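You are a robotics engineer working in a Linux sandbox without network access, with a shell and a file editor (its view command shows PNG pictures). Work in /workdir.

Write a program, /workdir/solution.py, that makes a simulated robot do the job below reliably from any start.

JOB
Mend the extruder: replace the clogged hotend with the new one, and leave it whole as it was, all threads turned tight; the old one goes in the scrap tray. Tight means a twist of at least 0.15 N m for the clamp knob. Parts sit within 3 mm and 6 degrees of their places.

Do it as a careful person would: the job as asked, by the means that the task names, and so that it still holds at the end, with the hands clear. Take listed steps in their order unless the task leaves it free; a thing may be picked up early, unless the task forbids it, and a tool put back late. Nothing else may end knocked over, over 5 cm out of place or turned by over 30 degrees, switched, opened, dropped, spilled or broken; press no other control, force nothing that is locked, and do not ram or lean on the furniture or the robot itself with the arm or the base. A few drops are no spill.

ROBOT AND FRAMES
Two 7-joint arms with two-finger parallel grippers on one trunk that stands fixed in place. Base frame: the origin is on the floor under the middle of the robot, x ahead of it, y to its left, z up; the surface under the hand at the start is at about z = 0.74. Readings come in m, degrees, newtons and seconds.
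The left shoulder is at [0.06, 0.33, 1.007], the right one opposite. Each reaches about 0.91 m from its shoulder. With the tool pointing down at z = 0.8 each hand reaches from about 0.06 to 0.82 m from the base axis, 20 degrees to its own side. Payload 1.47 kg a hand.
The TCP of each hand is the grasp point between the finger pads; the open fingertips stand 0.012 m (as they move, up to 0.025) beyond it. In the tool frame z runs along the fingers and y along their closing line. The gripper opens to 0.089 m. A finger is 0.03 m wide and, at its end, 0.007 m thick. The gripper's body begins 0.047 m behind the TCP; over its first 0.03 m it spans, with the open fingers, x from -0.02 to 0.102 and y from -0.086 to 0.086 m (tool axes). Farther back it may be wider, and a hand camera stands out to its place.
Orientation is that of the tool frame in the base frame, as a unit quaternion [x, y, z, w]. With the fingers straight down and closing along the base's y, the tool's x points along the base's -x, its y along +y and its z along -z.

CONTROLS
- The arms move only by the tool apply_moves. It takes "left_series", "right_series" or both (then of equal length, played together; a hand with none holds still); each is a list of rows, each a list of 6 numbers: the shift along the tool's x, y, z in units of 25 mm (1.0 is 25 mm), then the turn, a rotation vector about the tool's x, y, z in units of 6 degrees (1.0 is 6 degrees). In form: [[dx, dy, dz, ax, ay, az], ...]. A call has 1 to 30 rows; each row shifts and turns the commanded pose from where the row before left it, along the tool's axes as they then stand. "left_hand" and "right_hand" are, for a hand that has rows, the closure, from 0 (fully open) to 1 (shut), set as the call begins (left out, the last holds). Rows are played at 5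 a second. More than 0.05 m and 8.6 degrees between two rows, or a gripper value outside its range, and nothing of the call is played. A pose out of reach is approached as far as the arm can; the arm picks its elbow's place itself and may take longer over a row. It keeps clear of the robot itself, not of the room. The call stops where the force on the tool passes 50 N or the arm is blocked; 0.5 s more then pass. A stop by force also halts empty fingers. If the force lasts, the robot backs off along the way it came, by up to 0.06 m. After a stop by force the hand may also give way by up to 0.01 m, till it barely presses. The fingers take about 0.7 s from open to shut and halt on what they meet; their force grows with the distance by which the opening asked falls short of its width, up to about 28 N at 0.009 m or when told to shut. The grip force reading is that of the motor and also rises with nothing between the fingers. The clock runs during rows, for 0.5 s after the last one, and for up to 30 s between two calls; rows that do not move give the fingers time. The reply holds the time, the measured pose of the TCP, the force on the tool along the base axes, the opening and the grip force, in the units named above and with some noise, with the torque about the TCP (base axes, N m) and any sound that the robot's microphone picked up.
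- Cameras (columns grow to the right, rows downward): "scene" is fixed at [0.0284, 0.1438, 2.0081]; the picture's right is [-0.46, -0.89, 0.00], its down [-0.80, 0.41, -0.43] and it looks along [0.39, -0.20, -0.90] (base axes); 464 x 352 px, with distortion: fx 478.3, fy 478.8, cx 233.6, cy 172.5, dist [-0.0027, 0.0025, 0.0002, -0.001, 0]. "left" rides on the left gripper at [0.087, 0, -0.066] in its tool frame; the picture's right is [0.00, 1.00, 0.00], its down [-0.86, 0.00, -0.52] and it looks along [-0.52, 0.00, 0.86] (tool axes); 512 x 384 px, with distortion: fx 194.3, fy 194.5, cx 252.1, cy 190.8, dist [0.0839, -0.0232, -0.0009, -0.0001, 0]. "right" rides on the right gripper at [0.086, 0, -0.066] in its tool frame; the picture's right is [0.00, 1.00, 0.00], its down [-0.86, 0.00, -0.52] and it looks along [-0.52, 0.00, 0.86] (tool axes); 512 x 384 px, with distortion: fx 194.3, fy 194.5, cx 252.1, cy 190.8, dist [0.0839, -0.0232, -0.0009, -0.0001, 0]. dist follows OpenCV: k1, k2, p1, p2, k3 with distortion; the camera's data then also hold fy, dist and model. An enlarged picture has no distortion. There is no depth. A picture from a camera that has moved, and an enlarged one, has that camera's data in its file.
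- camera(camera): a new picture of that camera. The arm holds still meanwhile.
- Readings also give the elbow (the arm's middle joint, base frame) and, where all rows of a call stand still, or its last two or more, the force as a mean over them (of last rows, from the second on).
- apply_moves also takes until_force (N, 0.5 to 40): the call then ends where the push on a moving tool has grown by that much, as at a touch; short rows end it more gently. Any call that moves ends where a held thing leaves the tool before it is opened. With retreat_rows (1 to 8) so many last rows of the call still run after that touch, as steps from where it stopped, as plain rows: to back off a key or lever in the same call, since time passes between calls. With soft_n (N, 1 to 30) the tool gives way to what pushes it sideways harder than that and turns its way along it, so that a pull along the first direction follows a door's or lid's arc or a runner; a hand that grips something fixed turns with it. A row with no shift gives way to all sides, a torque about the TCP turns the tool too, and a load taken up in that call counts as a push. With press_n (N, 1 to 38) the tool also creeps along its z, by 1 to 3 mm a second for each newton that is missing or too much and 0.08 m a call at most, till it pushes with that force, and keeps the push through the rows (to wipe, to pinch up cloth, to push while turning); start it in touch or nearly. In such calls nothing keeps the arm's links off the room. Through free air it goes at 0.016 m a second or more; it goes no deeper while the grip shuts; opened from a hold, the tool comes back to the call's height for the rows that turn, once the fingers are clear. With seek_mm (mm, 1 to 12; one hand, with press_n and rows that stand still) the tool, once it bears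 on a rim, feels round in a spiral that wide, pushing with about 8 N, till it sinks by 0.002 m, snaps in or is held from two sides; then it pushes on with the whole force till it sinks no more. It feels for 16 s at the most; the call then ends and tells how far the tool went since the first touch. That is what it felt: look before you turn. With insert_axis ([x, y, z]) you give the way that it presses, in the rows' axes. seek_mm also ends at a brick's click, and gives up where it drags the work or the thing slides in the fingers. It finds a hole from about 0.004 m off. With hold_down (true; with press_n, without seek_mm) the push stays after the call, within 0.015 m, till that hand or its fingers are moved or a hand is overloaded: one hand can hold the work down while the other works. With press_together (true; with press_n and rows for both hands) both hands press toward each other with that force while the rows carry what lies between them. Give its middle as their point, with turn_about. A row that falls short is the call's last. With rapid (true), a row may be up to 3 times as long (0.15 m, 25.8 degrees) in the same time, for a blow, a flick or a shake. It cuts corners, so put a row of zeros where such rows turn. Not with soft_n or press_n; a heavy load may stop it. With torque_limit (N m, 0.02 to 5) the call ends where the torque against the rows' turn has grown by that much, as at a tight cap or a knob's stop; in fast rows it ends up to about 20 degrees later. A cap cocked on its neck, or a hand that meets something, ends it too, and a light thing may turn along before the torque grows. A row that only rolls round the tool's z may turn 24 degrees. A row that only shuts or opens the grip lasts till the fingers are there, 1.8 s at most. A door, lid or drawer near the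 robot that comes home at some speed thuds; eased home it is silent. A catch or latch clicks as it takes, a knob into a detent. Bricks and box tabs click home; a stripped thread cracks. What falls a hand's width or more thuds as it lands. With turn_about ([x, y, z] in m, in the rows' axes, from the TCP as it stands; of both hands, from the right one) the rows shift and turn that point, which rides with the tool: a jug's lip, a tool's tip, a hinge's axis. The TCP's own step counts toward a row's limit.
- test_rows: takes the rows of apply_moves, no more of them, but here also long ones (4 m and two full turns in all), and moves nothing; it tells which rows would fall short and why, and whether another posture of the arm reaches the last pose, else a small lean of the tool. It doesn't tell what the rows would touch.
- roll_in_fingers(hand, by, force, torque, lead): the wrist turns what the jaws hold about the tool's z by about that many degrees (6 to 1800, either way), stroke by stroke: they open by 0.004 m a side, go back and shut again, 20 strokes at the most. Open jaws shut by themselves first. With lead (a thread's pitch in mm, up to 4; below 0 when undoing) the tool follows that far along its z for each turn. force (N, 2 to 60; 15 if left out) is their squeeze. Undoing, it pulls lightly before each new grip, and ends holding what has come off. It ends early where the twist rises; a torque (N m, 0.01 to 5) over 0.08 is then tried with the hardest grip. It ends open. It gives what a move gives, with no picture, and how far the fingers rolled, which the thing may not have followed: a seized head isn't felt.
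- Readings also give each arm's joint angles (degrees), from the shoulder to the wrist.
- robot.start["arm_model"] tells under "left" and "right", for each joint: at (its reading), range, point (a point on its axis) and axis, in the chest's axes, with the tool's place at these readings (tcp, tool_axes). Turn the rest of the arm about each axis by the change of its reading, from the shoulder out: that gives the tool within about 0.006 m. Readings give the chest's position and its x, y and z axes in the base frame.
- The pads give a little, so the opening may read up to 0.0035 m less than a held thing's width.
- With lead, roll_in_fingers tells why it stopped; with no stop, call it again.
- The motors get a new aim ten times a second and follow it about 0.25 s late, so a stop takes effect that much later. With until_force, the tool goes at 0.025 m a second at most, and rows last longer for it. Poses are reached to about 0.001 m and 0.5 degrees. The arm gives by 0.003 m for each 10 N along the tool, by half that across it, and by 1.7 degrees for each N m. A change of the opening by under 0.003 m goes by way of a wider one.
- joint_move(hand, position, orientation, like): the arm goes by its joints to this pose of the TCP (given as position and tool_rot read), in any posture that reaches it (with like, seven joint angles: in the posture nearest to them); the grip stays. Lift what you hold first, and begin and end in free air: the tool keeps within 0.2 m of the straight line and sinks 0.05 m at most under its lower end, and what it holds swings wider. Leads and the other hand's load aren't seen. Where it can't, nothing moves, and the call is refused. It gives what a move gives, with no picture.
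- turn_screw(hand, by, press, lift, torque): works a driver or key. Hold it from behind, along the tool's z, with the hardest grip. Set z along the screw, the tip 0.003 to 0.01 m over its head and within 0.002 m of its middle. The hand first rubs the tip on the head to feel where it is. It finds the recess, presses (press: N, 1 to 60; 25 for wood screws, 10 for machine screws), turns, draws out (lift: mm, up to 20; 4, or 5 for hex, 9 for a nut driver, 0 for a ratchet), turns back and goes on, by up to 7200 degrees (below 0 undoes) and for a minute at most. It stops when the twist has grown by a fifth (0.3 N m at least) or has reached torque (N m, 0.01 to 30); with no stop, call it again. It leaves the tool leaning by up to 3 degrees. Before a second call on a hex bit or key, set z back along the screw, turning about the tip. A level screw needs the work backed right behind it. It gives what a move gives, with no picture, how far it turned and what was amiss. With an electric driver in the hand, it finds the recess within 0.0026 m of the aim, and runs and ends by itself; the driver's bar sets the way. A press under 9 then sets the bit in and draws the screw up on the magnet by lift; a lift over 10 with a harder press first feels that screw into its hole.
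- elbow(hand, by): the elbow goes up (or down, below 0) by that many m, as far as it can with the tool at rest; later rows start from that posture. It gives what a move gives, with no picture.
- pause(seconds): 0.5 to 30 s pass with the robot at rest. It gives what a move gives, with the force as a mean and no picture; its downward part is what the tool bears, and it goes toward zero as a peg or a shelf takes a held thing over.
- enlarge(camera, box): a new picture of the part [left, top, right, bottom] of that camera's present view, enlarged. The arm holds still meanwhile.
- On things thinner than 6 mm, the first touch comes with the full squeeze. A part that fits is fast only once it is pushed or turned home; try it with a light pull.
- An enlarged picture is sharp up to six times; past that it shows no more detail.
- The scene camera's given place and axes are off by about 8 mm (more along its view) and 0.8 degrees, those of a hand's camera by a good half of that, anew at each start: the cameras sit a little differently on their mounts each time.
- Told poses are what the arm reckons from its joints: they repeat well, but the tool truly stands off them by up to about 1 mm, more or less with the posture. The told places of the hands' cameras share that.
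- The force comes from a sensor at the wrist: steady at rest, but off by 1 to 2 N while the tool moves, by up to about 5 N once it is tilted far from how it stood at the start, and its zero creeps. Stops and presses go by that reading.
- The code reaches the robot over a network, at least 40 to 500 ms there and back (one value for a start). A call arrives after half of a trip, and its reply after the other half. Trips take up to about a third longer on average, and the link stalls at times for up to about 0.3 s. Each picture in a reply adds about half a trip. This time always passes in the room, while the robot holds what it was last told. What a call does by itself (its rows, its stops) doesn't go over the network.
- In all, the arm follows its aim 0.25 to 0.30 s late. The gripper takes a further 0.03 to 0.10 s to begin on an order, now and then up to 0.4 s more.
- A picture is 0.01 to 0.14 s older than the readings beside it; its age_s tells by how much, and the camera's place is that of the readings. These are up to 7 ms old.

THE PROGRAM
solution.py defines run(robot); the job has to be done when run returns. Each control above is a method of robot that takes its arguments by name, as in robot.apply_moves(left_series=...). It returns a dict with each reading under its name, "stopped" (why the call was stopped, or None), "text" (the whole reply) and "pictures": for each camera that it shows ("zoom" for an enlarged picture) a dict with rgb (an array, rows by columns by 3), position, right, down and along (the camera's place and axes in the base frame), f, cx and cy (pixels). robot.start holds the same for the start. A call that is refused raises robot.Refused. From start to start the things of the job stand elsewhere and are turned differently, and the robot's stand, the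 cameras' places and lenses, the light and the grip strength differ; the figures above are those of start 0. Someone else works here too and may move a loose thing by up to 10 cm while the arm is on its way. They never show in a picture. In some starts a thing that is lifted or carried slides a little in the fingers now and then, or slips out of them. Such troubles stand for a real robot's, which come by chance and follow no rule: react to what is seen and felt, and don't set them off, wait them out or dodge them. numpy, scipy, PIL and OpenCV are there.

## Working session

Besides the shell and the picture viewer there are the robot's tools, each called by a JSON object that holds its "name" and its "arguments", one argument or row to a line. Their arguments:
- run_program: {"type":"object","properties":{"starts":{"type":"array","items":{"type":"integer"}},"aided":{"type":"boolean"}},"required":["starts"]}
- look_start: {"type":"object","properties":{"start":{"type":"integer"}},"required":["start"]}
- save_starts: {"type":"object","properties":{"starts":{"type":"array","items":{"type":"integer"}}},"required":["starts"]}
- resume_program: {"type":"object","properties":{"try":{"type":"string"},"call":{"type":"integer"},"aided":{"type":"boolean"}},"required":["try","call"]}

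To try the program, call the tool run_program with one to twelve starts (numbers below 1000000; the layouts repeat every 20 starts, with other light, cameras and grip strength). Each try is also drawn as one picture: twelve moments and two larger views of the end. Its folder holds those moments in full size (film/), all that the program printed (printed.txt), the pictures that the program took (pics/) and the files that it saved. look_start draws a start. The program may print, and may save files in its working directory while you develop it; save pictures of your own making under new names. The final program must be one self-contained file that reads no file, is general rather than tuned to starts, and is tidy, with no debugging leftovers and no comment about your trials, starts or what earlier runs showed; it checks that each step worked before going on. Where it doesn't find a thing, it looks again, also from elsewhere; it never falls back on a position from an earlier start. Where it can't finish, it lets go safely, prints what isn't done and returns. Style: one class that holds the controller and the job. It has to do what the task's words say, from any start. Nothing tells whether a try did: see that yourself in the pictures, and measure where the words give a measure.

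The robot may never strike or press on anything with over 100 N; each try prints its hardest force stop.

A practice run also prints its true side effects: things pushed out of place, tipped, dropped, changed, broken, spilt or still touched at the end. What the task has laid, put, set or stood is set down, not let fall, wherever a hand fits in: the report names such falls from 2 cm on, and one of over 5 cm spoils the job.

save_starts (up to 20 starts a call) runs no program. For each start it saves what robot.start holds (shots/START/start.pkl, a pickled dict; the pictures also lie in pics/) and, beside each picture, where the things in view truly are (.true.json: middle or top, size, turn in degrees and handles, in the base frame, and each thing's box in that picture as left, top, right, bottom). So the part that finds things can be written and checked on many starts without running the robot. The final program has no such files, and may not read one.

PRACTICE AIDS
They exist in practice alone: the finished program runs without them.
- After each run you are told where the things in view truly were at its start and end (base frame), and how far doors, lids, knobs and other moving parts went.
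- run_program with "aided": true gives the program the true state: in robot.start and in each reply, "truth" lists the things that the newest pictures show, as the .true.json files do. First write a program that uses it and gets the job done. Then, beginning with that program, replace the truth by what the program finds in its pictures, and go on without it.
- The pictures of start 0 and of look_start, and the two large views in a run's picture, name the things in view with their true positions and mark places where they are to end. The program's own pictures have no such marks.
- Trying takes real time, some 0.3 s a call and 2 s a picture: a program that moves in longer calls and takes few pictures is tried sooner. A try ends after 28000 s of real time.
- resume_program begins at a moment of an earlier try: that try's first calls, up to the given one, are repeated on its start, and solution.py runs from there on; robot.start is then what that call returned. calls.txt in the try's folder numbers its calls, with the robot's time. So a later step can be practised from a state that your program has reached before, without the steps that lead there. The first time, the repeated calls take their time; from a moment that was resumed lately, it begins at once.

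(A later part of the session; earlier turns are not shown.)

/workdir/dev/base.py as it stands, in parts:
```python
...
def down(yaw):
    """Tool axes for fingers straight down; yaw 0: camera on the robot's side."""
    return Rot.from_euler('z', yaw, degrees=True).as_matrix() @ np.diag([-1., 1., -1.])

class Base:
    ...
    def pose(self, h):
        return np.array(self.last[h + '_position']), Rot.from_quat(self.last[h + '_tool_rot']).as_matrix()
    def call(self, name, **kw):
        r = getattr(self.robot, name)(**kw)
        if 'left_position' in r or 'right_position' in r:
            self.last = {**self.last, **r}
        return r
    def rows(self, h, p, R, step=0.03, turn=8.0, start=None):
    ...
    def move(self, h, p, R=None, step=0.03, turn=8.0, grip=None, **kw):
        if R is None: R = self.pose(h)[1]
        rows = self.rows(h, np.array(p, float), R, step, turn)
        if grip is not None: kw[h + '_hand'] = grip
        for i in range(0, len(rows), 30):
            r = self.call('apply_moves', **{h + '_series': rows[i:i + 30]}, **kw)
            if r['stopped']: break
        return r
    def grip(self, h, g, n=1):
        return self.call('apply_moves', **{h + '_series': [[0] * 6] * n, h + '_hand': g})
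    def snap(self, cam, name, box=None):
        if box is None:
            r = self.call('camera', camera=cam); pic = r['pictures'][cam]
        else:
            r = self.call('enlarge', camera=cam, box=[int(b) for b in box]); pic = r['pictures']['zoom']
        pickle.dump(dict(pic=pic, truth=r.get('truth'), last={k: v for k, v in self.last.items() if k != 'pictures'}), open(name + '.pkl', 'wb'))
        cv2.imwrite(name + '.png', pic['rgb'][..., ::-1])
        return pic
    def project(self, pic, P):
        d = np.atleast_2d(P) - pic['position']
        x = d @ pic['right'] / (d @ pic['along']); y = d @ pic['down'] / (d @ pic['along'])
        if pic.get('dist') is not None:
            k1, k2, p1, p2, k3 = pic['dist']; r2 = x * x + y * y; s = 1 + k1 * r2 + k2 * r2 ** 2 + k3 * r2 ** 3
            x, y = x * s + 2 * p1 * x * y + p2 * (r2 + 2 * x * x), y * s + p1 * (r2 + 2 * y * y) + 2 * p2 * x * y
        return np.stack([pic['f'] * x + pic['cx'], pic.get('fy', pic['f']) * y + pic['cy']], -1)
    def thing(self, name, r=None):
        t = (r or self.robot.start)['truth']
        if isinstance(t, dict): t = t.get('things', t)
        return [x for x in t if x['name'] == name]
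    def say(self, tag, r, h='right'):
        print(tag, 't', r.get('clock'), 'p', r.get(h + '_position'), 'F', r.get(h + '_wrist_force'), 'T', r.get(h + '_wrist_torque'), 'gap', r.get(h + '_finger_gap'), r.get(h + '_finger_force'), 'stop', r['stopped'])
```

{"name": "run_program", "arguments": {
  "starts": [15],
  "aided": true
}}

```text
start 15: the program ran to its end; ended at 21 s after 20 calls; force stops 0; side effects: none; picture: runs/002_start15/film.png
truly, at the start (base frame, m): extruder body middle [0.623, -0.129, 0.761], turned -60.0 degrees; new hotend middle [0.481, -0.12, 0.751], turned -175.0 degrees; hotend clamp middle [0.612, -0.136, 0.765], turned -60.0 degrees; fan shroud middle [0.593, -0.147, 0.766], turned -60.0 degrees; clamp knob middle [0.597, -0.111, 0.787], turned -60.0 degrees; clamp knob middle [0.626, -0.161, 0.787], turned -60.0 degrees; clogged hotend middle [0.588, -0.149, 0.759], turned -60.0 degrees; scrap top [0.511, 0.08, 0.744], turned -158.0 degrees; scrap tray middle [0.511, 0.08, 0.754], turned -158.0 degrees; plug-in relay middle [0.516, 0.275, 0.764], turned -90.0 degrees; terminal plug middle [0.564, 0.294, 0.759], turned -90.0 degrees; blade fuse middle [0.516, 0.32, 0.759], turned -90.0 degrees; parts stand middle [0.54, 0.32, 0.748], turned -90.0 degrees; terminal plug middle [0.564, 0.346, 0.759], turned -90.0 degrees; blade fuse middle [0.516, 0.365, 0.759], turned -90.0 degrees; thumb nut middle [0.661, 0.29, 0.751], turned 90.0 degrees
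truly, at the end (base frame, m): extruder body middle [0.623, -0.129, 0.761], turned -60.0 degrees; new hotend middle [0.481, -0.12, 0.751], turned -175.0 degrees; hotend clamp middle [0.612, -0.136, 0.765], turned -60.0 degrees; fan shroud middle [0.593, -0.147, 0.766], turned -60.0 degrees; clamp knob middle [0.597, -0.111, 0.787], turned -60.0 degrees; clamp knob middle [0.626, -0.161, 0.787], turned -60.0 degrees; clogged hotend middle [0.588, -0.149, 0.759], turned -60.0 degrees; scrap top [0.511, 0.08, 0.744], turned -158.0 degrees; leaflet middle [0.831, -0.142, 0.873], turned -81.0 degrees; scrap tray middle [0.511, 0.08, 0.754], turned -158.0 degrees; plug-in relay middle [0.516, 0.275, 0.764], turned -90.0 degrees; terminal plug middle [0.564, 0.294, 0.759], turned -90.0 degrees; blade fuse middle [0.516, 0.32, 0.759], turned -90.0 degrees; parts stand middle [0.54, 0.32, 0.748], turned -90.0 degrees; terminal plug middle [0.564, 0.346, 0.759], turned -90.0 degrees; blade fuse middle [0.516, 0.365, 0.759], turned -90.0 degrees
4]
right_wrist_torque: [0.01, 0.01, 0.01]
right_finger_gap: 0.0888
right_finger_force: 0.0
right_joint angles: [-113.8, -41.6, 120.3, 94.8, 38.4, 67.0, 146.8]
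right_elbow: [0.1881, -0.1521, 1.2088]
right joints allow a turn about the tool's z of: [40.0, -340.0]
chest position: [-0.0, -0.0, 1.0069]
chest axes: [[1.0, 0.0, 0.0], [0.0, 1.0, 0.0001], [0.0, -0.0001, 1.0]]
dict_keys(['stopped', 'text', 'clock', 'left_position', 'left_tool_rot', 'left_wrist_force', 'left_wrist_torque', 'left_finger_gap', 'left_finger_force', 'left_joint angles', 'left_elbow', 'right_position', 'right_tool_rot', 'right_wrist_force', 'right_wrist_torque', 'right_finger_gap', 'right_finger_force', 'right_joint angles', 'right_elbow', "right joints allow a turn about the tool's z of", 'chest position', 'chest axes', 'truth', 'pictures']) dict_keys([])
{'position': array([ 0.5279, -0.1722,  0.9463]), 'right': array([-4.999e-01,  8.661e-01,  2.000e-04]), 'down': array([0.7435, 0.4291, 0.5129]), 'along': array([ 0.4442,  0.2565, -0.8584]), 'f': 473.4, 'cx': 279.7, 'cy': 205.3, 'age_s': 0.049} (384, 512, 3)
clock: 5.8
left_position: [0.4479, 0.1153, 1.0059]
left_tool_rot: [0.0, 1.0, 0.0, 0.0]
left_wrist_force: [-0.1, 0.1, 0.0]
left_wrist_torque: [-0.02, -0.01, 0.0]
left_finger_gap: 0.0888
left_finger_force: 0.0
left_joint angles: [31.7, -6.3, -2.6, 117.5, -0.3, 68.8, -150.8]
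left_elbow: [0.078, 0.322, 1.3041]
right_position: [0.6029, -0.1291, 0.881]
right_tool_rot: [-0.258, 0.966, -0.001, -0.003]
right_wrist_force: [0.1, -0.2, 0.4]
right_wrist_torque: [0.01, 0.01, 0.01]
right_finger_gap: 0.0888
right_finger_force: 0.0
right_joint angles: [-113.8, -41.6, 120.3, 94.8, 38.4, 67.0, 146.8]
right_elbow: [0.1881, -0.1521, 1.2088]
right joints allow a turn about the tool's z of: [40.0, -340.0]
chest position: [-0.0, -0.0, 1.0069]
chest axes: [[1.0, 0.0, 0.0], [0.0, 1.0, 0.0001], [0.0, -0.0001, 1.0]]
view t 9.5 p [0.6054, -0.1161, 0.8561] F [0.3, -0.1, 0.0] T [0.01, 0.05, 0.0] gap 0.0888 0.1 stop None
[-106.4, -89.6, 76.4, 91.6, 89.6, 103.4, 175.6]
view t 11.7 p [0.5933, -0.1212, 0.8317] F [0.2, -0.3, 0.3] T [0.06, 0.05, 0.01] gap 0.0888 0.0 stop None
[-103.7, -91.5, 78.4, 95.8, 90.2, 101.7, 175.3]
view t 16.1 p [0.6154, -0.1584, 0.8303] F [0.2, -0.1, 0.2] T [0.02, 0.03, 0.0] gap 0.0888 0.0 stop None
[-109.7, -91.3, 78.6, 93.2, 90.6, 101.8, 82.2]
view t 19.4 p [0.6381, -0.1547, 0.8307] F [0.1, 0.1, 0.1] T [-0.01, 0.02, 0.01] gap 0.0888 0.1 stop None
[-113.5, -90.6, 79.0, 87.4, 91.4, 100.8, 39.5]
```

```bash
cd /workdir/runs/002_start15; ls . pics film; head -c 1500 printed.txt; cat calls.txt | head -30; python3 -c "
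import cv2,numpy as np
ims=[cv2.imread(f'leaf_{c}.png') for c in 'abcd']
print([i.shape for i in ims])
h=min(i.shape[0] for i in ims);w=min(i.shape[1] for i in ims)
ims=[cv2.resize(i[:h,:w],None,fx=1.7,fy=1.7,interpolation=cv2.INTER_CUBIC) for i in ims]
cv2.imwrite('../../pics/leaf.png',np.vstack([np.hstack(ims[:2]),np.hstack(ims[2:])]))
ims=[cv2.imread(f'{c}.png') for c in ['v0','v0z','v1z','v2z','v3z','v4z']]
cv2.imwrite('../../pics/v.png',np.vstack([np.hstack(ims[:3]),np.hstack(ims[3:])]))
"
```

```text
.:
calls.txt
film
film.png
leaf.pkl
leaf.png
leaf_a.pkl
leaf_a.png
leaf_b.pkl
leaf_b.png
leaf_c.pkl
leaf_c.png
leaf_d.pkl
leaf_d.png
pics
printed.txt
solution.py
v0.pkl
v0.png
v0z.pkl
v0z.png
v1.pkl
v1.png
v1z.pkl
v1z.png
v2.pkl
v2.png
v2z.pkl
v2z.png
v3.pkl
v3.png
v3z.pkl
v3z.png
v4.pkl
v4.png
v4z.pkl
v4z.png

film:
00_0s.png
01_0s.png
02_6s.png
03_6s.png
04_6s.png
05_12s.png
06_12s.png
07_17s.png
08_17s.png
09_17s.png
10_21s.png
11_21s.png

pics:
000_left.json
000_left.png
000_right.json
000_right.png
000_scene.json
000_scene.png
001_zoom.json
001_zoom.png
002_zoom.json
002_zoom.png
003_zoom.json
003_zoom.png
004_zoom.json
004_zoom.png
005_zoom.json
005_zoom.png
008_right.json
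008_right.png
009_zoom.json
009_zoom.png
011_right.json
011_right.png
012_zoom.json
012_zoom.png
015_right.json
015_right.png
016_zoom.json
016_zoom.png
018_right.json
018_right.png
019_zoom.json
019_zoom.png
022_right.json
022_right.png
023_zoom.json
023_zoom.png
[{'name': 'extruder body', 'centre': [0.623, -0.129, 0.761], 'size': [0.08, 0.103, 0.043], 'yaw': -60.0, 'tilt': 0, 'foot_top_z': [0.74, 0.783]}, {'name': 'new hotend', 'centre': [0.481, -0.12, 0.751], 'size': [0.022, 0.068, 0.022], 'yaw': -175.0, 'tilt': 0, 'foot_top_z': [0.74, 0.762]}, {'name': 'hotend clamp', 'centre': [0.612, -0.136, 0.765], 'size': [0.08, 0.012, 0.012], 'yaw': -60.0, 'tilt': 0, 'foot_top_z': [0.759, 0.771]}, {'name': 'fan shroud', 'centre': [0.593, -0.147, 0.766], 'size': [0.08, 0.057, 0.036], 'yaw': -60.0, 'tilt': 0, 'foot_top_z': [0.748, 0.784]}, {'name': 'clamp knob', 'centre': [0.597, -0.111, 0.787], 'size': [0.023, 0.023, 0.022], 'yaw': -60.0, 'tilt': 0, 'foot_top_z': [0.776, 0.798]}, {'name': 'clamp knob', 'centre': [0.626, -0.161, 0.787], 'size': [0.023, 0.023, 0.022], 'yaw': -60.0, 'tilt': 0, 'foot_top_z': [0.776, 0.798]}, {'name': 'clogged hotend', 'centre': [0.588, -0.149, 0.759], 'size': [0.022, 0.068, 0.022], 'yaw': -60.0, 'tilt': 0, 'foot_top_z': [0.748, 0.77]}, {'name': 'scrap', 'top': [0.511, 0.08, 0.744], 'size': [0.104, 0.124], 'yaw': -158.0}, {'name': 'scrap tray', 'centre': [0.511, 0.08, 0.754], 'size': [0.11, 0.13, 0.028], 'yaw': -158.0, 'tilt': 0, 'foot_top_z': [0.74, 0.768]}, {'name': 'plug-in relay', 'centre': [0.516, 0.275, 0.764], 'size': [0.023, 0.015, 0.034], 'yaw': -90.0, 'tilt': 0, 'foot_top_z': [0.747, 0.781]}, {'name': 'terminal plug', 'centre': [0.564, 0.294, 0.759], 'size': [0.017, 0.012, 0.023], 'yaw': -90.0, 'tilt': 0, 1 0.2 s enlarge
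2 0.8 s enlarge
3 1.3 s enlarge
4 1.9 s enlarge
5 2.5 s enlarge
6 5.8 s apply_moves
7 6.2 s camera
8 6.8 s enlarge
9 9.5 s apply_moves
10 9.8 s camera
11 10.4 s enlarge
12 11.7 s apply_moves
13 12.0 s camera
14 12.6 s enlarge
15 16.1 s apply_moves
16 16.5 s camera
17 17.1 s enlarge
18 19.4 s apply_moves
19 19.7 s camera
20 20.3 s enlarge
[(354, 464, 3), (354, 464, 3), (354, 464, 3), (354, 464, 3)]
```

View /workdir/pics/leaf.png

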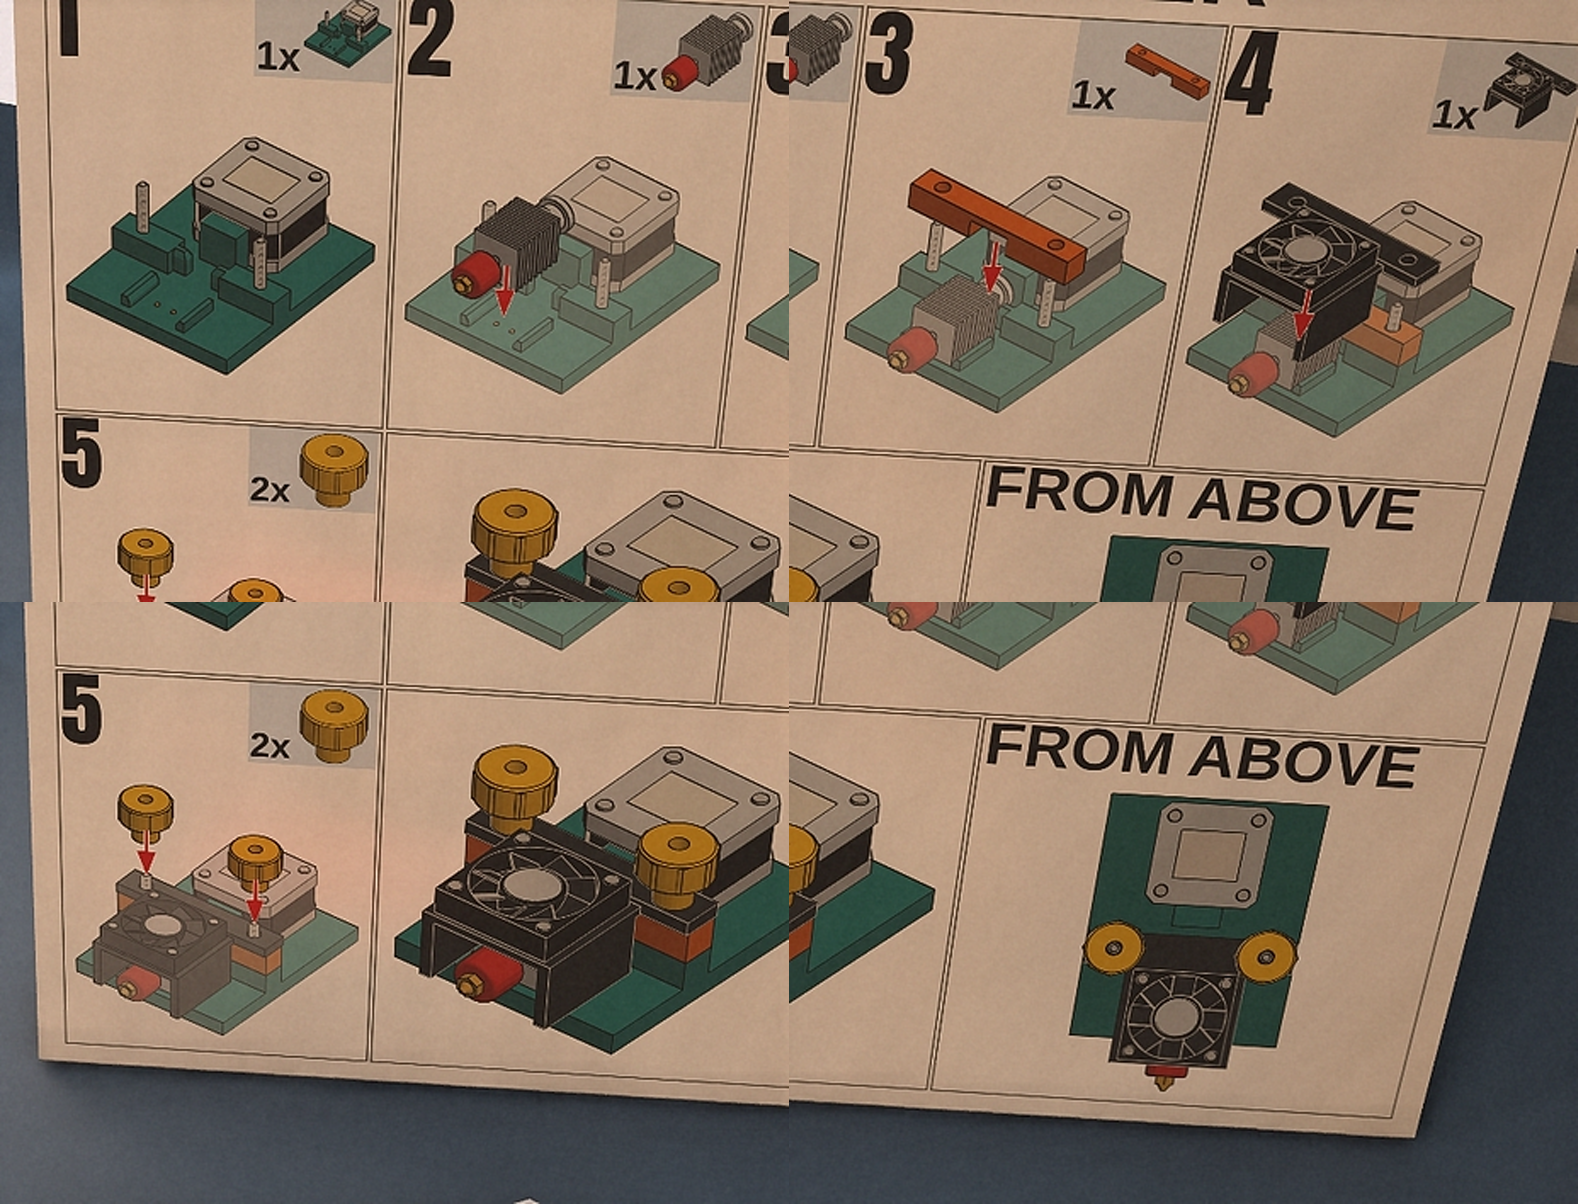

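View /workdir/pics/v.png

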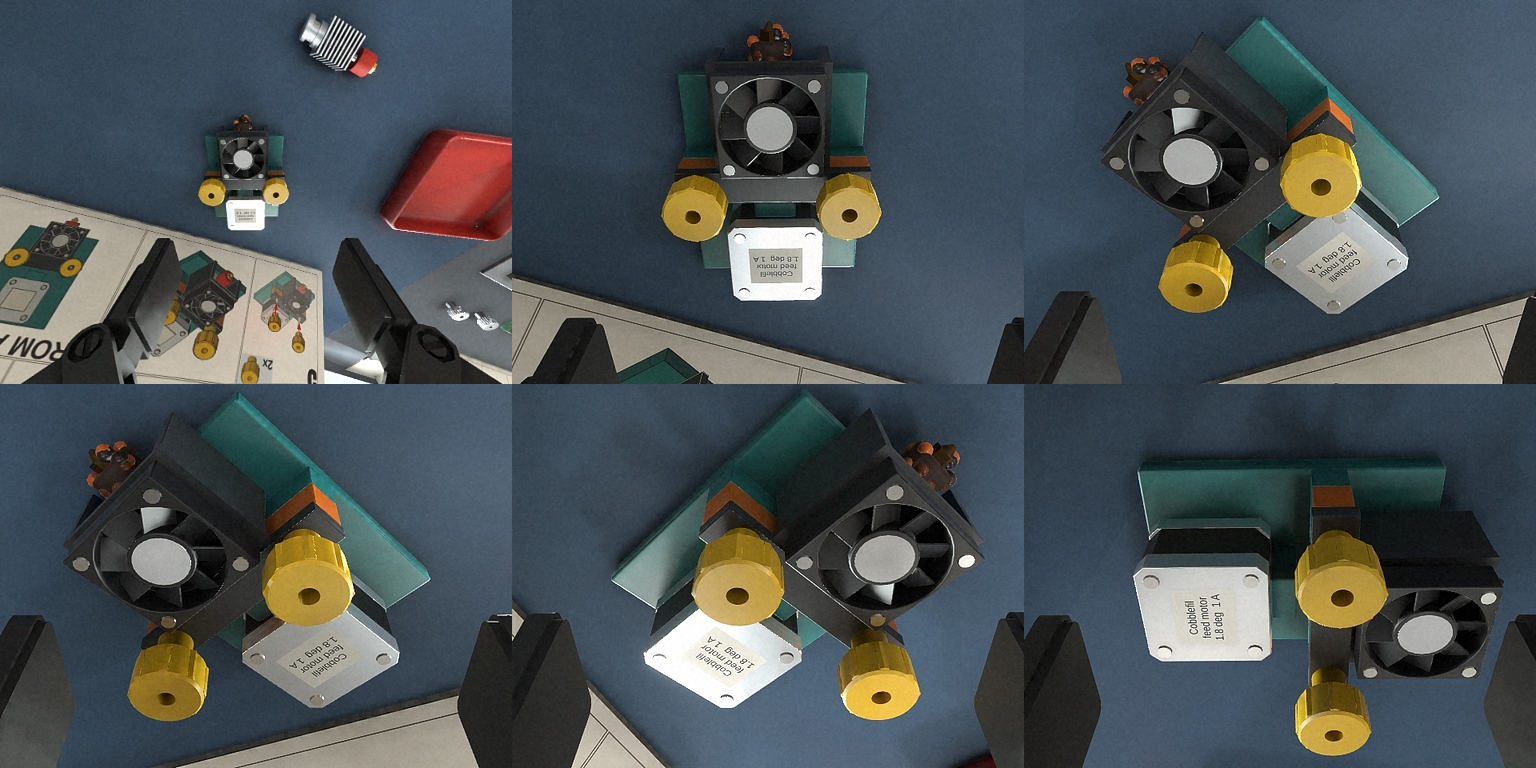

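```bash
cd /workdir; cat > dev/e2.py <<'EOF'
def run(robot):
    b = Base(robot)
    e = b.thing('extruder body')[0]
    c = np.array(e['centre']); yaw = e['yaw'] + 90
    R = down(yaw)
    spot = np.array([0.5, -0.30, 0.79])
    b.move('right', spot + [0, 0, 0.08], R)
    b.move('right', spot, R)
    for g in [0, 0.25, 0.5, 0.6, 0.7, 0.8, 0.9, 1.0]:
        r = b.move('right', [0.5, -0.3, 0.772], R, grip=g)
        r = b.grip('right', g)
        r = b.move('right', [0.5, -0.3, 0.745], R, step=0.001, until_force=3)
        r2 = b.call('pause', seconds=0.5)
        print(g, r2['right_position'], r2['right_wrist_force'], r2['right_finger_gap'], r2['right_finger_force'], r['stopped'])
        b.move('right', [0.5, -0.3, 0.775], R)
    b.move('right', spot + [0, 0, 0.08], R)
    b.snap('right', 'fing', [156, 200, 356, 384])
    k = np.array(b.thing('clamp knob')[0]['centre'])
    R = down(yaw + 90)
    b.move('right', [k[0], k[1], 0.86], R, grip=0.55)
    r = b.move('right', [k[0], k[1], 0.811], R, step=0.005, until_force=5)
    b.say('at knob', r)
    b.snap('right', 'k0', [176, 190, 336, 310])
    r = b.grip('right', 1.0)
    b.say('grip', r)
    b.snap('right', 'k1', [176, 190, 336, 310])
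    for i in range(4):
        r = b.call('roll_in_fingers', hand='right', by=-720, force=15, torque=0.6, lead=-1.0)
        print(r['text'])
        print(b.thing('clamp knob', r), b.thing('extruder body', r))
        b.snap('right', f'k{i+2}', [176, 190, 336, 310])
        if r['right_finger_force'] > 3: break
EOF
cat dev/base.py dev/e2.py > solution.py
```

```text
(no output)
```

{"name": "run_program", "arguments": {
  "starts": [6],
  "aided": true
}}

```text
start 6: the program ran to its end; ended at 251 s after 57 calls; force stops 0; side effects: ph knob0 is still touched; picture: runs/003_start6/film.png
truly, at the start (base frame, m): extruder body middle [0.469, -0.126, 0.761], turned -93.0 degrees; new hotend middle [0.48, 0.109, 0.751], turned 91.0 degrees; hotend clamp middle [0.457, -0.125, 0.765], turned -93.0 degrees; fan shroud middle [0.435, -0.124, 0.766], turned -93.0 degrees; clamp knob middle [0.458, -0.096, 0.787], turned -93.0 degrees; clamp knob middle [0.456, -0.154, 0.787], turned -93.0 degrees; clogged hotend middle [0.43, -0.124, 0.759], turned -93.0 degrees; scrap top [0.607, 0.03, 0.744], turned 91.0 degrees; scrap tray middle [0.607, 0.03, 0.754], turned 91.0 degrees; plug-in relay middle [0.516, 0.325, 0.764], turned -90.0 degrees
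truly, at the end (base frame, m): extruder body middle [0.483, -0.076, 0.761], turned 16.0 degrees; new hotend middle [0.48, 0.109, 0.751], turned 91.0 degrees; hotend clamp middle [0.487, -0.088, 0.765], turned 16.0 degrees; fan shroud middle [0.493, -0.109, 0.766], turned 16.0 degrees; clamp knob middle [0.458, -0.096, 0.798], turned 165.0 degrees; clamp knob middle [0.515, -0.08, 0.787], turned 16.0 degrees; clogged hotend middle [0.495, -0.114, 0.759], turned 16.0 degrees; scrap top [0.607, 0.03, 0.744], turned 91.0 degrees; scrap tray middle [0.607, 0.03, 0.754], turned 91.0 degrees; leaflet middle [0.812, -0.075, 0.873], turned -94.0 degrees; plug-in relay middle [0.516, 0.325, 0.764], turned -90.0 degrees
[0.3883, 0.0468, 1.0529]
left_tool_rot: [-0.001, 1.0, 0.0, -0.001]
left_wrist_force: [0.1, -0.2, 0.0]
left_mean force: [0.01, -0.27, 0.04]
left_wrist_torque: [0.04, 0.01, 0.0]
left_finger_gap: 0.0888
left_finger_force: 0.1
left_joint angles: [32.7, -8.9, 7.4, 112.3, 1.2, 76.6, -140.2]
left_elbow: [0.0619, 0.3209, 1.3049]
right_position: [0.4583, -0.0966, 0.8146]
right_tool_rot: [0.719, 0.695, 0.006, -0.002]
right_wrist_force: [-0.6, 0.2, 0.2]
right_mean force: [-0.47, 0.09, 0.1]
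right_wrist_torque: [-0.02, -0.1, 0.0]
right_finger_gap: 0.0349
right_finger_force: 0.1
right_joint angles: [-83.9, -30.4, 112.1, 127.8, 40.7, 46.9, -86.8]
right_elbow: [0.0909, -0.161, 1.2499]
chest position: [0.0, 0.0, 1.0069]
chest axes: [[1.0, 0.0, 0.0], [0.0, 1.0, 0.0], [0.0, 0.0, 1.0]]
fingers rolled: -720.0
strokes: 5
[{'name': 'clamp knob', 'centre': [0.458, -0.098, 0.791], 'size': [0.023, 0.023, 0.022], 'yaw': -95.0, 'tilt': 0, 'foot_top_z': [0.78, 0.802]}, {'name': 'clamp knob', 'centre': [0.515, -0.083, 0.787], 'size': [0.023, 0.023, 0.022], 'yaw': 14.0, 'tilt': 0, 'foot_top_z': [0.776, 0.798]}] [{'name': 'extruder body', 'centre': [0.483, -0.078, 0.761], 'size': [0.08, 0.103, 0.043], 'yaw': 14.0, 'tilt': 0, 'foot_top_z': [0.74, 0.783]}]
clock: 250.8
left_position: [0.3883, 0.0468, 1.0529]
left_tool_rot: [-0.001, 1.0, 0.0, -0.001]
left_wrist_force: [-0.2, -0.2, -0.3]
left_wrist_torque: [0.03, -0.02, 0.0]
left_finger_gap: 0.0888
left_finger_force: 0.0
left_joint angles: [32.7, -8.9, 7.4, 112.3, 1.2, 76.6, -140.2]
left_elbow: [0.0619, 0.3209, 1.3049]
right_position: [0.4581, -0.0967, 0.8209]
right_tool_rot: [0.1, 0.995, 0.007, 0.003]
right_wrist_force: [-0.5, 0.1, -0.2]
right_wrist_torque: [-0.01, -0.08, -0.01]
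right_finger_gap: 0.0229
right_finger_force: 28.1
right_joint angles: [-95.3, -19.3, 124.8, 129.2, 24.9, 41.5, -156.3]
right_elbow: [0.114, -0.2099, 1.2739]
chest position: [0.0, 0.0, 1.0069]
chest axes: [[1.0, 0.0, 0.0], [0.0, 1.0, 0.0], [0.0, 0.0, 1.0]]
fingers rolled: -260.0
strokes: 2
stopped: it has come off its thread and is still held
[{'name': 'clamp knob', 'centre': [0.458, -0.096, 0.798], 'size': [0.023, 0.023, 0.022], 'yaw': 165.0, 'tilt': 2, 'foot_top_z': [0.786, 0.809]}, {'name': 'clamp knob', 'centre': [0.515, -0.08, 0.787], 'size': [0.023, 0.023, 0.022], 'yaw': 16.0, 'tilt': 0, 'foot_top_z': [0.776, 0.798]}] [{'name': 'extruder body', 'centre': [0.483, -0.076, 0.761], 'size': [0.08, 0.103, 0.043], 'yaw': 16.0, 'tilt': 0, 'foot_top_z': [0.74, 0.783]}]
```

```bash
cd /workdir/runs/003_start6; grep -vE "^left|^chest|elbow" printed.txt | cut -c1-420 | head -70; cat calls.txt | tail -14; python3 -c "
import cv2,numpy as np
ims=[cv2.imread(f'{c}.png') for c in ['fing','k0','k1','k2','k4','k5']]
cv2.imwrite('../../pics/v.png',np.vstack([np.hstack(ims[:3]),np.hstack(ims[3:])]))
"
```

```text
0 [0.4999, -0.2999, 0.7524] [-0.8, 0.0, 0.1] 0.0888 0.0 stopped in row 22 (right hand): the force on the tool changed by as much as was asked; the commanded pose now lies on the row's line, as far along as the tool got
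0.25 [0.5008, -0.3003, 0.7595] [-0.4, -0.1, 0.5] 0.0668 0.1 stopped in row 15 (right hand): the force on the tool changed by as much as was asked; the commanded pose now lies on the row's line, as far along as the tool got
0.5 [0.5006, -0.2998, 0.7639] [-0.5, -0.1, 0.1] 0.0441 0.1 stopped in row 10 (right hand): the force on the tool changed by as much as was asked; the commanded pose now lies on the row's line, as far along as the tool got
0.6 [0.5006, -0.2995, 0.7647] [-0.4, 0.0, 0.1] 0.0359 0.1 stopped in row 10 (right hand): the force on the tool changed by as much as was asked; the commanded pose now lies on the row's line, as far along as the tool got
0.7 [0.5001, -0.2995, 0.7653] [-0.5, -0.2, 0.4] 0.0269 0.1 stopped in row 10 (right hand): the force on the tool changed by as much as was asked; the commanded pose now lies on the row's line, as far along as the tool got
0.8 [0.5008, -0.3003, 0.7654] [-0.1, -0.2, 1.6] 0.0181 0.0 stopped in row 9 (right hand): the force on the tool changed by as much as was asked; the commanded pose now lies on the row's line, as far along as the tool got
0.9 [0.5004, -0.2998, 0.765] [-0.5, -0.3, 0.7] 0.008 0.1 stopped in row 9 (right hand): the force on the tool changed by as much as was asked; the commanded pose now lies on the row's line, as far along as the tool got
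1.0 [0.5002, -0.3006, 0.7645] [-0.3, 0.0, 0.6] 0.0 22.6 stopped in row 10 (right hand): the force on the tool changed by as much as was asked; the commanded pose now lies on the row's line, as far along as the tool got
at knob t 63.3 p [0.4584, -0.0957, 0.8098] F [-0.6, 0.0, 0.1] T [0.03, -0.1, 0.0] gap 0.0399 0.0 stop None
grip t 64.4 p [0.4585, -0.0959, 0.8098] F [0.2, -0.1, 0.2] T [0.02, 0.01, 0.0] gap 0.0229 28.4 stop None
clock: 114.3
right_position: [0.4585, -0.0957, 0.8115]
right_tool_rot: [0.723, 0.691, 0.004, 0.002]
right_wrist_force: [-0.6, -0.1, 0.2]
right_mean force: [-0.59, 0.06, 0.16]
right_wrist_torque: [0.02, -0.09, -0.01]
right_finger_gap: 0.0349
right_finger_force: 0.1
right_joint angles: [-85.8, -29.0, 114.8, 127.9, 38.0, 45.3, -83.9]
fingers rolled: -720.0
strokes: 5
[{'name': 'clamp knob', 'centre': [0.459, -0.097, 0.788], 'size': [0.023, 0.023, 0.022], 'yaw': -92.0, 'tilt': 0, 'foot_top_z': [0.777, 0.799]}, {'name': 'clamp knob', 'centre': [0.459, -0.155, 0.787], 'size': [0.023, 0.023, 0.022], 'yaw': -89.0, 'tilt': 0, 'foot_top_z': [0.776, 0.798]}] [{'name': 'extruder body', 'centre': [0.471, -0.126, 0.761], 'size': [0.08, 0.103, 0.043], 'yaw': -90.0, 'tilt': 0, 'foot_top_z': [
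clock: 173.1
right_position: [0.4576, -0.0956, 0.8133]
right_tool_rot: [0.721, 0.693, 0.008, -0.002]
right_wrist_force: [-0.2, -0.2, 0.0]
right_mean force: [-0.34, -0.12, -0.15]
right_wrist_torque: [0.04, -0.02, 0.0]
right_finger_gap: 0.0349
right_finger_force: 0.1
right_joint angles: [-83.2, -31.1, 111.7, 128.0, 41.7, 46.8, -87.1]
fingers rolled: -720.0
strokes: 6
[{'name': 'clamp knob', 'centre': [0.458, -0.098, 0.79], 'size': [0.023, 0.023, 0.022], 'yaw': -93.0, 'tilt': 0, 'foot_top_z': [0.779, 0.801]}, {'name': 'clamp knob', 'centre': [0.474, -0.153, 0.787], 'size': [0.023, 0.023, 0.022], 'yaw': -74.0, 'tilt': 0, 'foot_top_z': [0.776, 0.798]}] [{'name': 'extruder body', 'centre': [0.478, -0.122, 0.761], 'size': [0.08, 0.103, 0.043], 'yaw': -74.0, 'tilt': 0, 'foot_top_z': [0
clock: 233.0
right_position: [0.4583, -0.0966, 0.8146]
right_tool_rot: [0.719, 0.695, 0.006, -0.002]
right_wrist_force: [-0.6, 0.2, 0.2]
right_mean force: [-0.47, 0.09, 0.1]
right_wrist_torque: [-0.02, -0.1, 0.0]
right_finger_gap: 0.0349
right_finger_force: 0.1
right_joint angles: [-83.9, -30.4, 112.1, 127.8, 40.7, 46.9, -86.8]
fingers rolled: -720.0
strokes: 5
[{'name': 'clamp knob', 'centre': [0.458, -0.098, 0.791], 'size': [0.023, 0.023, 0.022], 'yaw': -95.0, 'tilt': 0, 'foot_top_z': [0.78, 0.802]}, {'name': 'clamp knob', 'centre': [0.515, -0.083, 0.787], 'size': [0.023, 0.023, 0.022], 'yaw': 14.0, 'tilt': 0, 'foot_top_z': [0.776, 0.798]}] [{'name': 'extruder body', 'centre': [0.483, -0.078, 0.761], 'size': [0.08, 0.103, 0.043], 'yaw': 14.0, 'tilt': 0, 'foot_top_z': [0.7
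clock: 250.8
right_position: [0.4581, -0.0967, 0.8209]
right_tool_rot: [0.1, 0.995, 0.007, 0.003]
right_wrist_force: [-0.5, 0.1, -0.2]
right_wrist_torque: [-0.01, -0.08, -0.01]
right_finger_gap: 0.0229
right_finger_force: 28.1
right_joint angles: [-95.3, -19.3, 124.8, 129.2, 24.9, 41.5, -156.3]
fingers rolled: -260.0
strokes: 2
stopped: it has come off its thread and is still held
[{'name': 'clamp knob', 'centre': [0.458, -0.096, 0.798], 'size': [0.023, 0.023, 0.022], 'yaw': 165.0, 'tilt': 2, 'foot_top_z': [0.786, 0.809]}, {'name': 'clamp knob', 'centre': [0.515, -0.08, 0.787], 'size': [0.023, 0.023, 0.022], 'yaw': 16.0, 'tilt': 0, 'foot_top_z': [0.776, 0.798]}] [{'name': 'extruder body', 'centre': [0.483, -0.076, 0.761], 'size': [0.08, 0.103, 0.043], 'yaw': 16.0, 'tilt': 0, 'foot_top_z': [0.7
44 57.4 s enlarge
45 60.5 s apply_moves
46 63.3 s apply_moves
47 63.3 s enlarge
48 64.4 s apply_moves
49 64.5 s enlarge
50 114.3 s roll_in_fingers
51 114.3 s enlarge
52 173.1 s roll_in_fingers
53 173.2 s enlarge
54 233.0 s roll_in_fingers
55 233.2 s enlarge
56 250.8 s roll_in_fingers
57 250.9 s enlarge
```

View /workdir/pics/v.png

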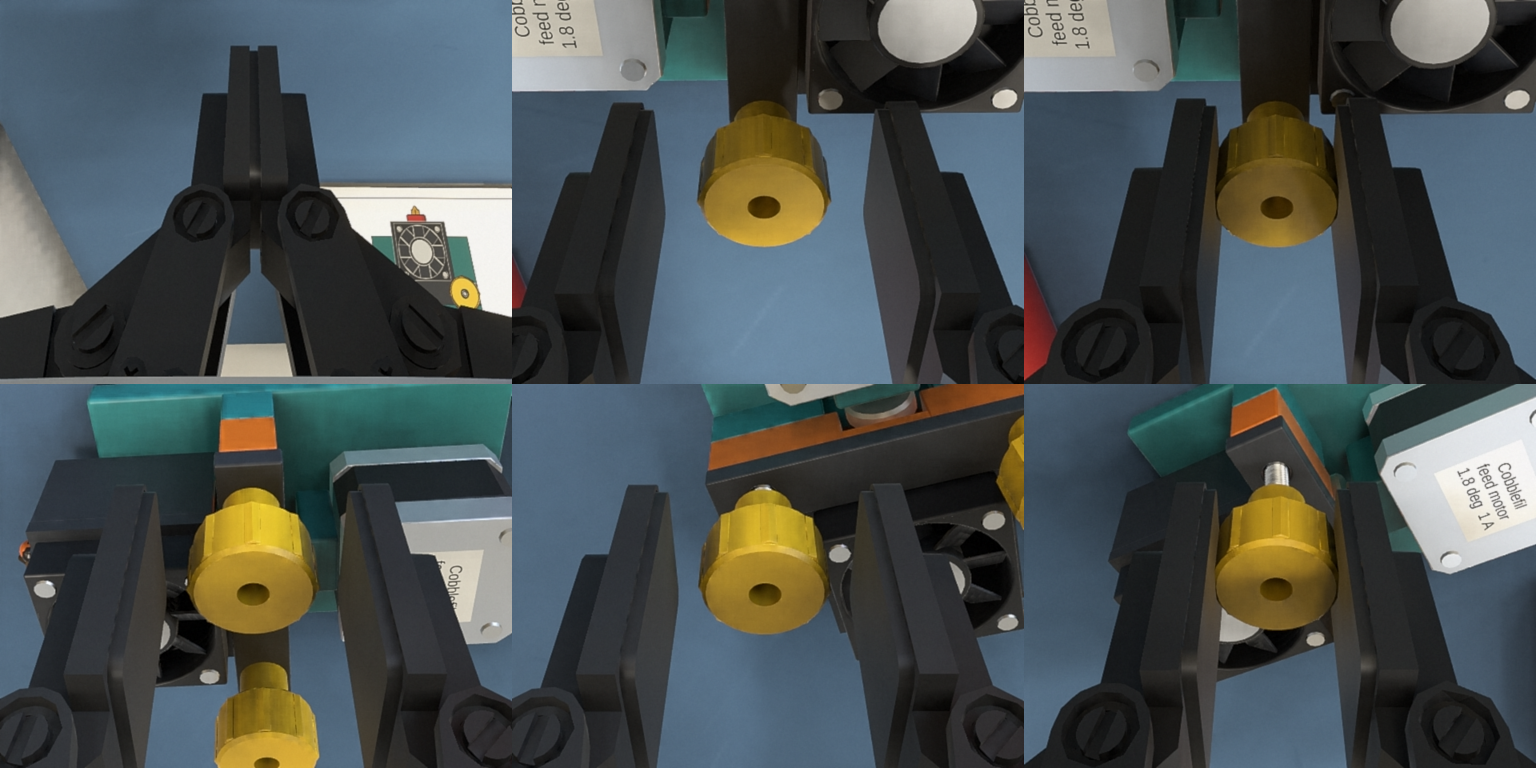

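```bash
cd /workdir; cat > dev/top.py <<'EOF'
import sys; sys.path.insert(0,'dev')
from base import *
ims=[]
for s in range(20):
    d=pickle.load(open(f'shots/{s}/start.pkl','rb'))
    pic=d['pictures']['scene']
    xs=np.arange(1.05,0.15,-0.0025); ys=np.arange(0.35,-0.8,-0.0025)
    X,Y=np.meshgrid(xs,ys,indexing='ij')
    uv=Base.project(None,pic,np.stack([X.ravel(),Y.ravel(),np.full(X.size,0.74)],1)).reshape(*X.shape,2).astype(np.float32)
    im=cv2.remap(pic['rgb'][...,::-1].copy(),uv[...,0],uv[...,1],cv2.INTER_LINEAR)
    for x in np.arange(0.2,1.05,0.1):
        r=int((1.05-x)/0.0025); im[r,::4]=(0,255,255); cv2.putText(im,f'{x:.1f}',(0,r),0,0.35,(0,255,255))
    for y in np.arange(-0.7,0.35,0.1):
        r=int((0.35-y)/0.0025); im[::4,r]=(0,255,255); cv2.putText(im,f'{y:.1f}',(r,350),0,0.35,(0,255,255))
    cv2.putText(im,str(s),(400,25),0,0.9,(0,0,255),2)
    ims.append(im)
sel=[ims[i] for i in [1,3,7,8,9,10,11,12,13,14,17,18]]
cv2.imwrite('pics/top.png',np.vstack([np.hstack(sel[i:i+4]) for i in range(0,12,4)]))
EOF
python3 dev/top.py
```

```text
(no output)
```

View /workdir/pics/top.png

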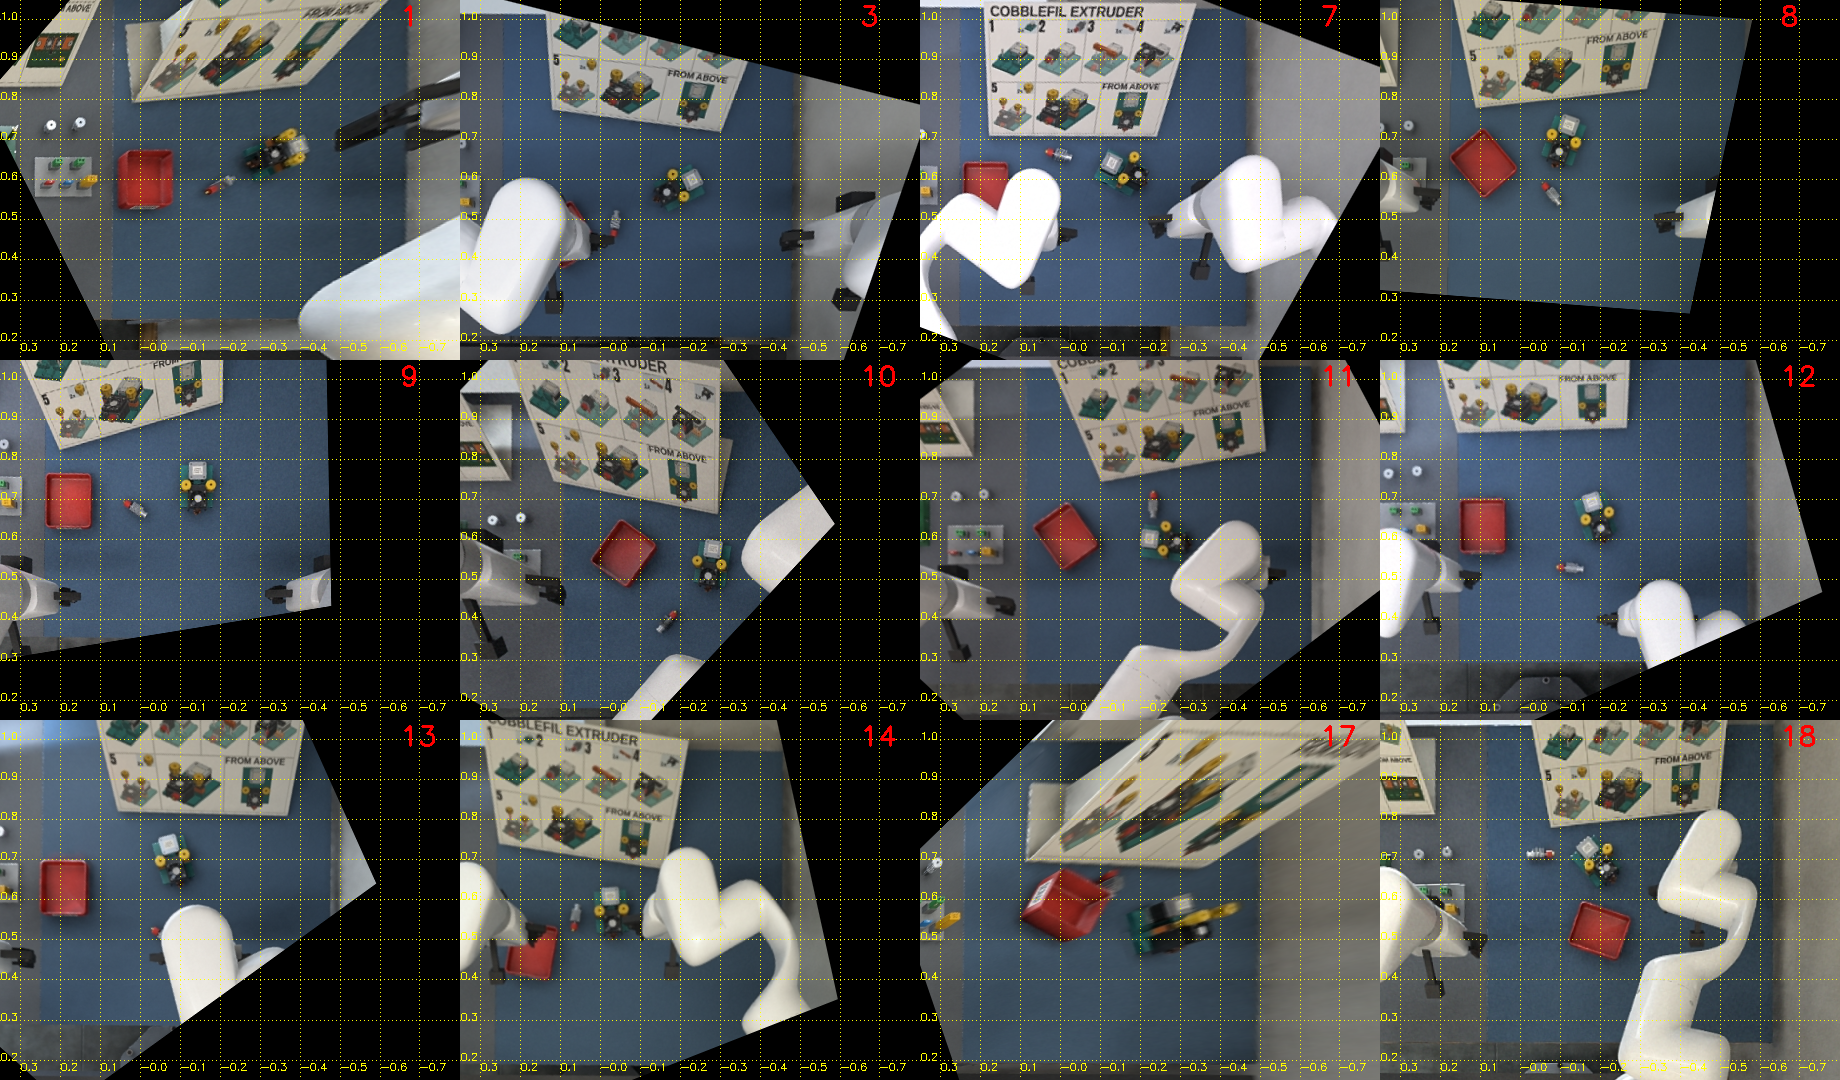

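```bash
cd /workdir; cat >> dev/base.py <<'EOF'
    def settle(self, h, p, R, tol=0.0002, n=4, verbose=False):
        for i in range(n):
            q, Q = self.pose(h)
            e = np.array(p) - q; a = np.degrees(Rot.from_matrix(R @ Q.T).as_rotvec())
            if verbose: print('   err', np.round(e * 1000, 2), np.round(a, 2))
            if np.linalg.norm(e) < tol and np.linalg.norm(a) < 0.2: break
            self.call('apply_moves', **{h + '_series': self.rows(h, np.array(p), R) + [[0] * 6]})
    def look(self, h, name, P, half=0.06):
        pic = self.call('camera', camera=h)['pictures'][h]
        u, v = self.project(pic, P)[0]
        w = max(32, half * pic['f'] / ((np.array(P) - pic['position']) @ pic['along']))
        box = [max(0, u - w * 4 / 3), max(0, v - w), min(512, u + w * 4 / 3), min(384, v + w)]
        return self.snap(h, name, box)
    def orbit(self, h, name, P, yaws, half=0.06, dz=0.07, back=0.0):
        for k, a in enumerate(yaws):
            R = down(a)
            self.turn_to(h, np.array(P) + [0, 0, dz] + R[:, 0] * back, a)
            self.call('pause', seconds=0.5)
            self.look(h, f'{name}{k}', P, half)
    def yaw(self, h):
        R = self.pose(h)[1]
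        y = np.degrees(np.arctan2(-R[1, 0], -R[0, 0]))
        j = self.last[h + '_joint angles'][6]
        ref = (180 if h == 'right' else -180) - j
        return ref + (y - ref + 180) % 360 - 180
    def turn_to(self, h, p, yaw, **kw):
        y0 = self.yaw(h); p0 = self.pose(h)[0]
        n = int(np.ceil(abs(yaw - y0) / 170)) or 1
        for i in range(1, n + 1):
            r = self.move(h, p0 + (np.array(p) - p0) * i / n, down(y0 + (yaw - y0) * i / n), **kw)
        return r
EOF
cat > dev/e3.py <<'EOF'
def run(robot):
    b = Base(robot); h = 'right'
    e = b.thing('extruder body')[0]
    c = np.array(e['centre']); yaw = e['yaw'] + 90
    b.turn_to(h, c + [0, 0, 0.12], 60)
    b.orbit(h, 'full', c + [-0.015, 0, 0.01], [30, 90, 150, 180 + yaw, 240, 300, 330], half=0.065)
    def T(r):
        return [(t['name'][:8], t['centre'], t['yaw'], t['tilt']) for t in r['truth'] if t['name'] in ('clamp knob', 'extruder body')]
    for ki in range(2):
        r = b.call('camera', camera=h)
        ks = [t for t in b.thing('clamp knob', r) if t['centre'][2] > 0.78]
        k = np.array(ks[0]['centre'])
        b.turn_to(h, [k[0], k[1], 0.85], 60, grip=0.6)
        b.move(h, [k[0], k[1], 0.812], down(60), step=0.01)
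        b.settle(h, [k[0], k[1], 0.812], down(60), verbose=True, n=6)
        for s in range(13):
            r = b.call('apply_moves', right_series=[[0] * 6], right_hand=1.0)
            r = b.call('apply_moves', right_series=[[0] * 6] + [[0, 0, 0, 0, 0, -4]] * 10, press_n=6)
            b.say(f'stroke {s}', r); print('     ', r['right_joint angles'], r['right_tool_rot'])
            if s == 0: print(r['text'])
            if s % 3 == 0 or s > 8:
                print('     ', T(b.call('camera', camera=h)))
            if s == 12: break
            r = b.call('apply_moves', right_series=[[0] * 6] + [[0, 0, 0, 0, 0, 4]] * 10, right_hand=0.62)
            b.settle(h, [k[0], k[1], 0.812 + (s + 1) * 0.0004], down(60), n=1, verbose=True)
        p, R = b.pose(h)
        r = b.move(h, p + [0, 0, 0.004], R, step=0.002); b.say('lift', b.call('pause', seconds=0.5))
        r = b.move(h, p + [0, 0, 0.02], R, step=0.005); b.say('lift', b.call('pause', seconds=0.5))
        b.snap(h, f'kh{ki}', [200, 200, 304, 278])
        print('     ', T(b.last))
        spot = [0.40 + 0.07 * ki, -0.33, 0.84]
        b.turn_to(h, spot, 180)
        b.move(h, spot[:2] + [0.782], down(180))
        r = b.move(h, spot[:2] + [0.77], down(180), step=0.001, until_force=2); b.say('set', r)
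        b.grip(h, 0.6)
        b.move(h, spot, down(180))
        print('     ', T(b.call('camera', camera=h)))
        b.turn_to(h, c + [0, 0, 0.12], 180)
EOF
cat dev/base.py dev/e3.py > solution.py
```

```text
(no output)
```

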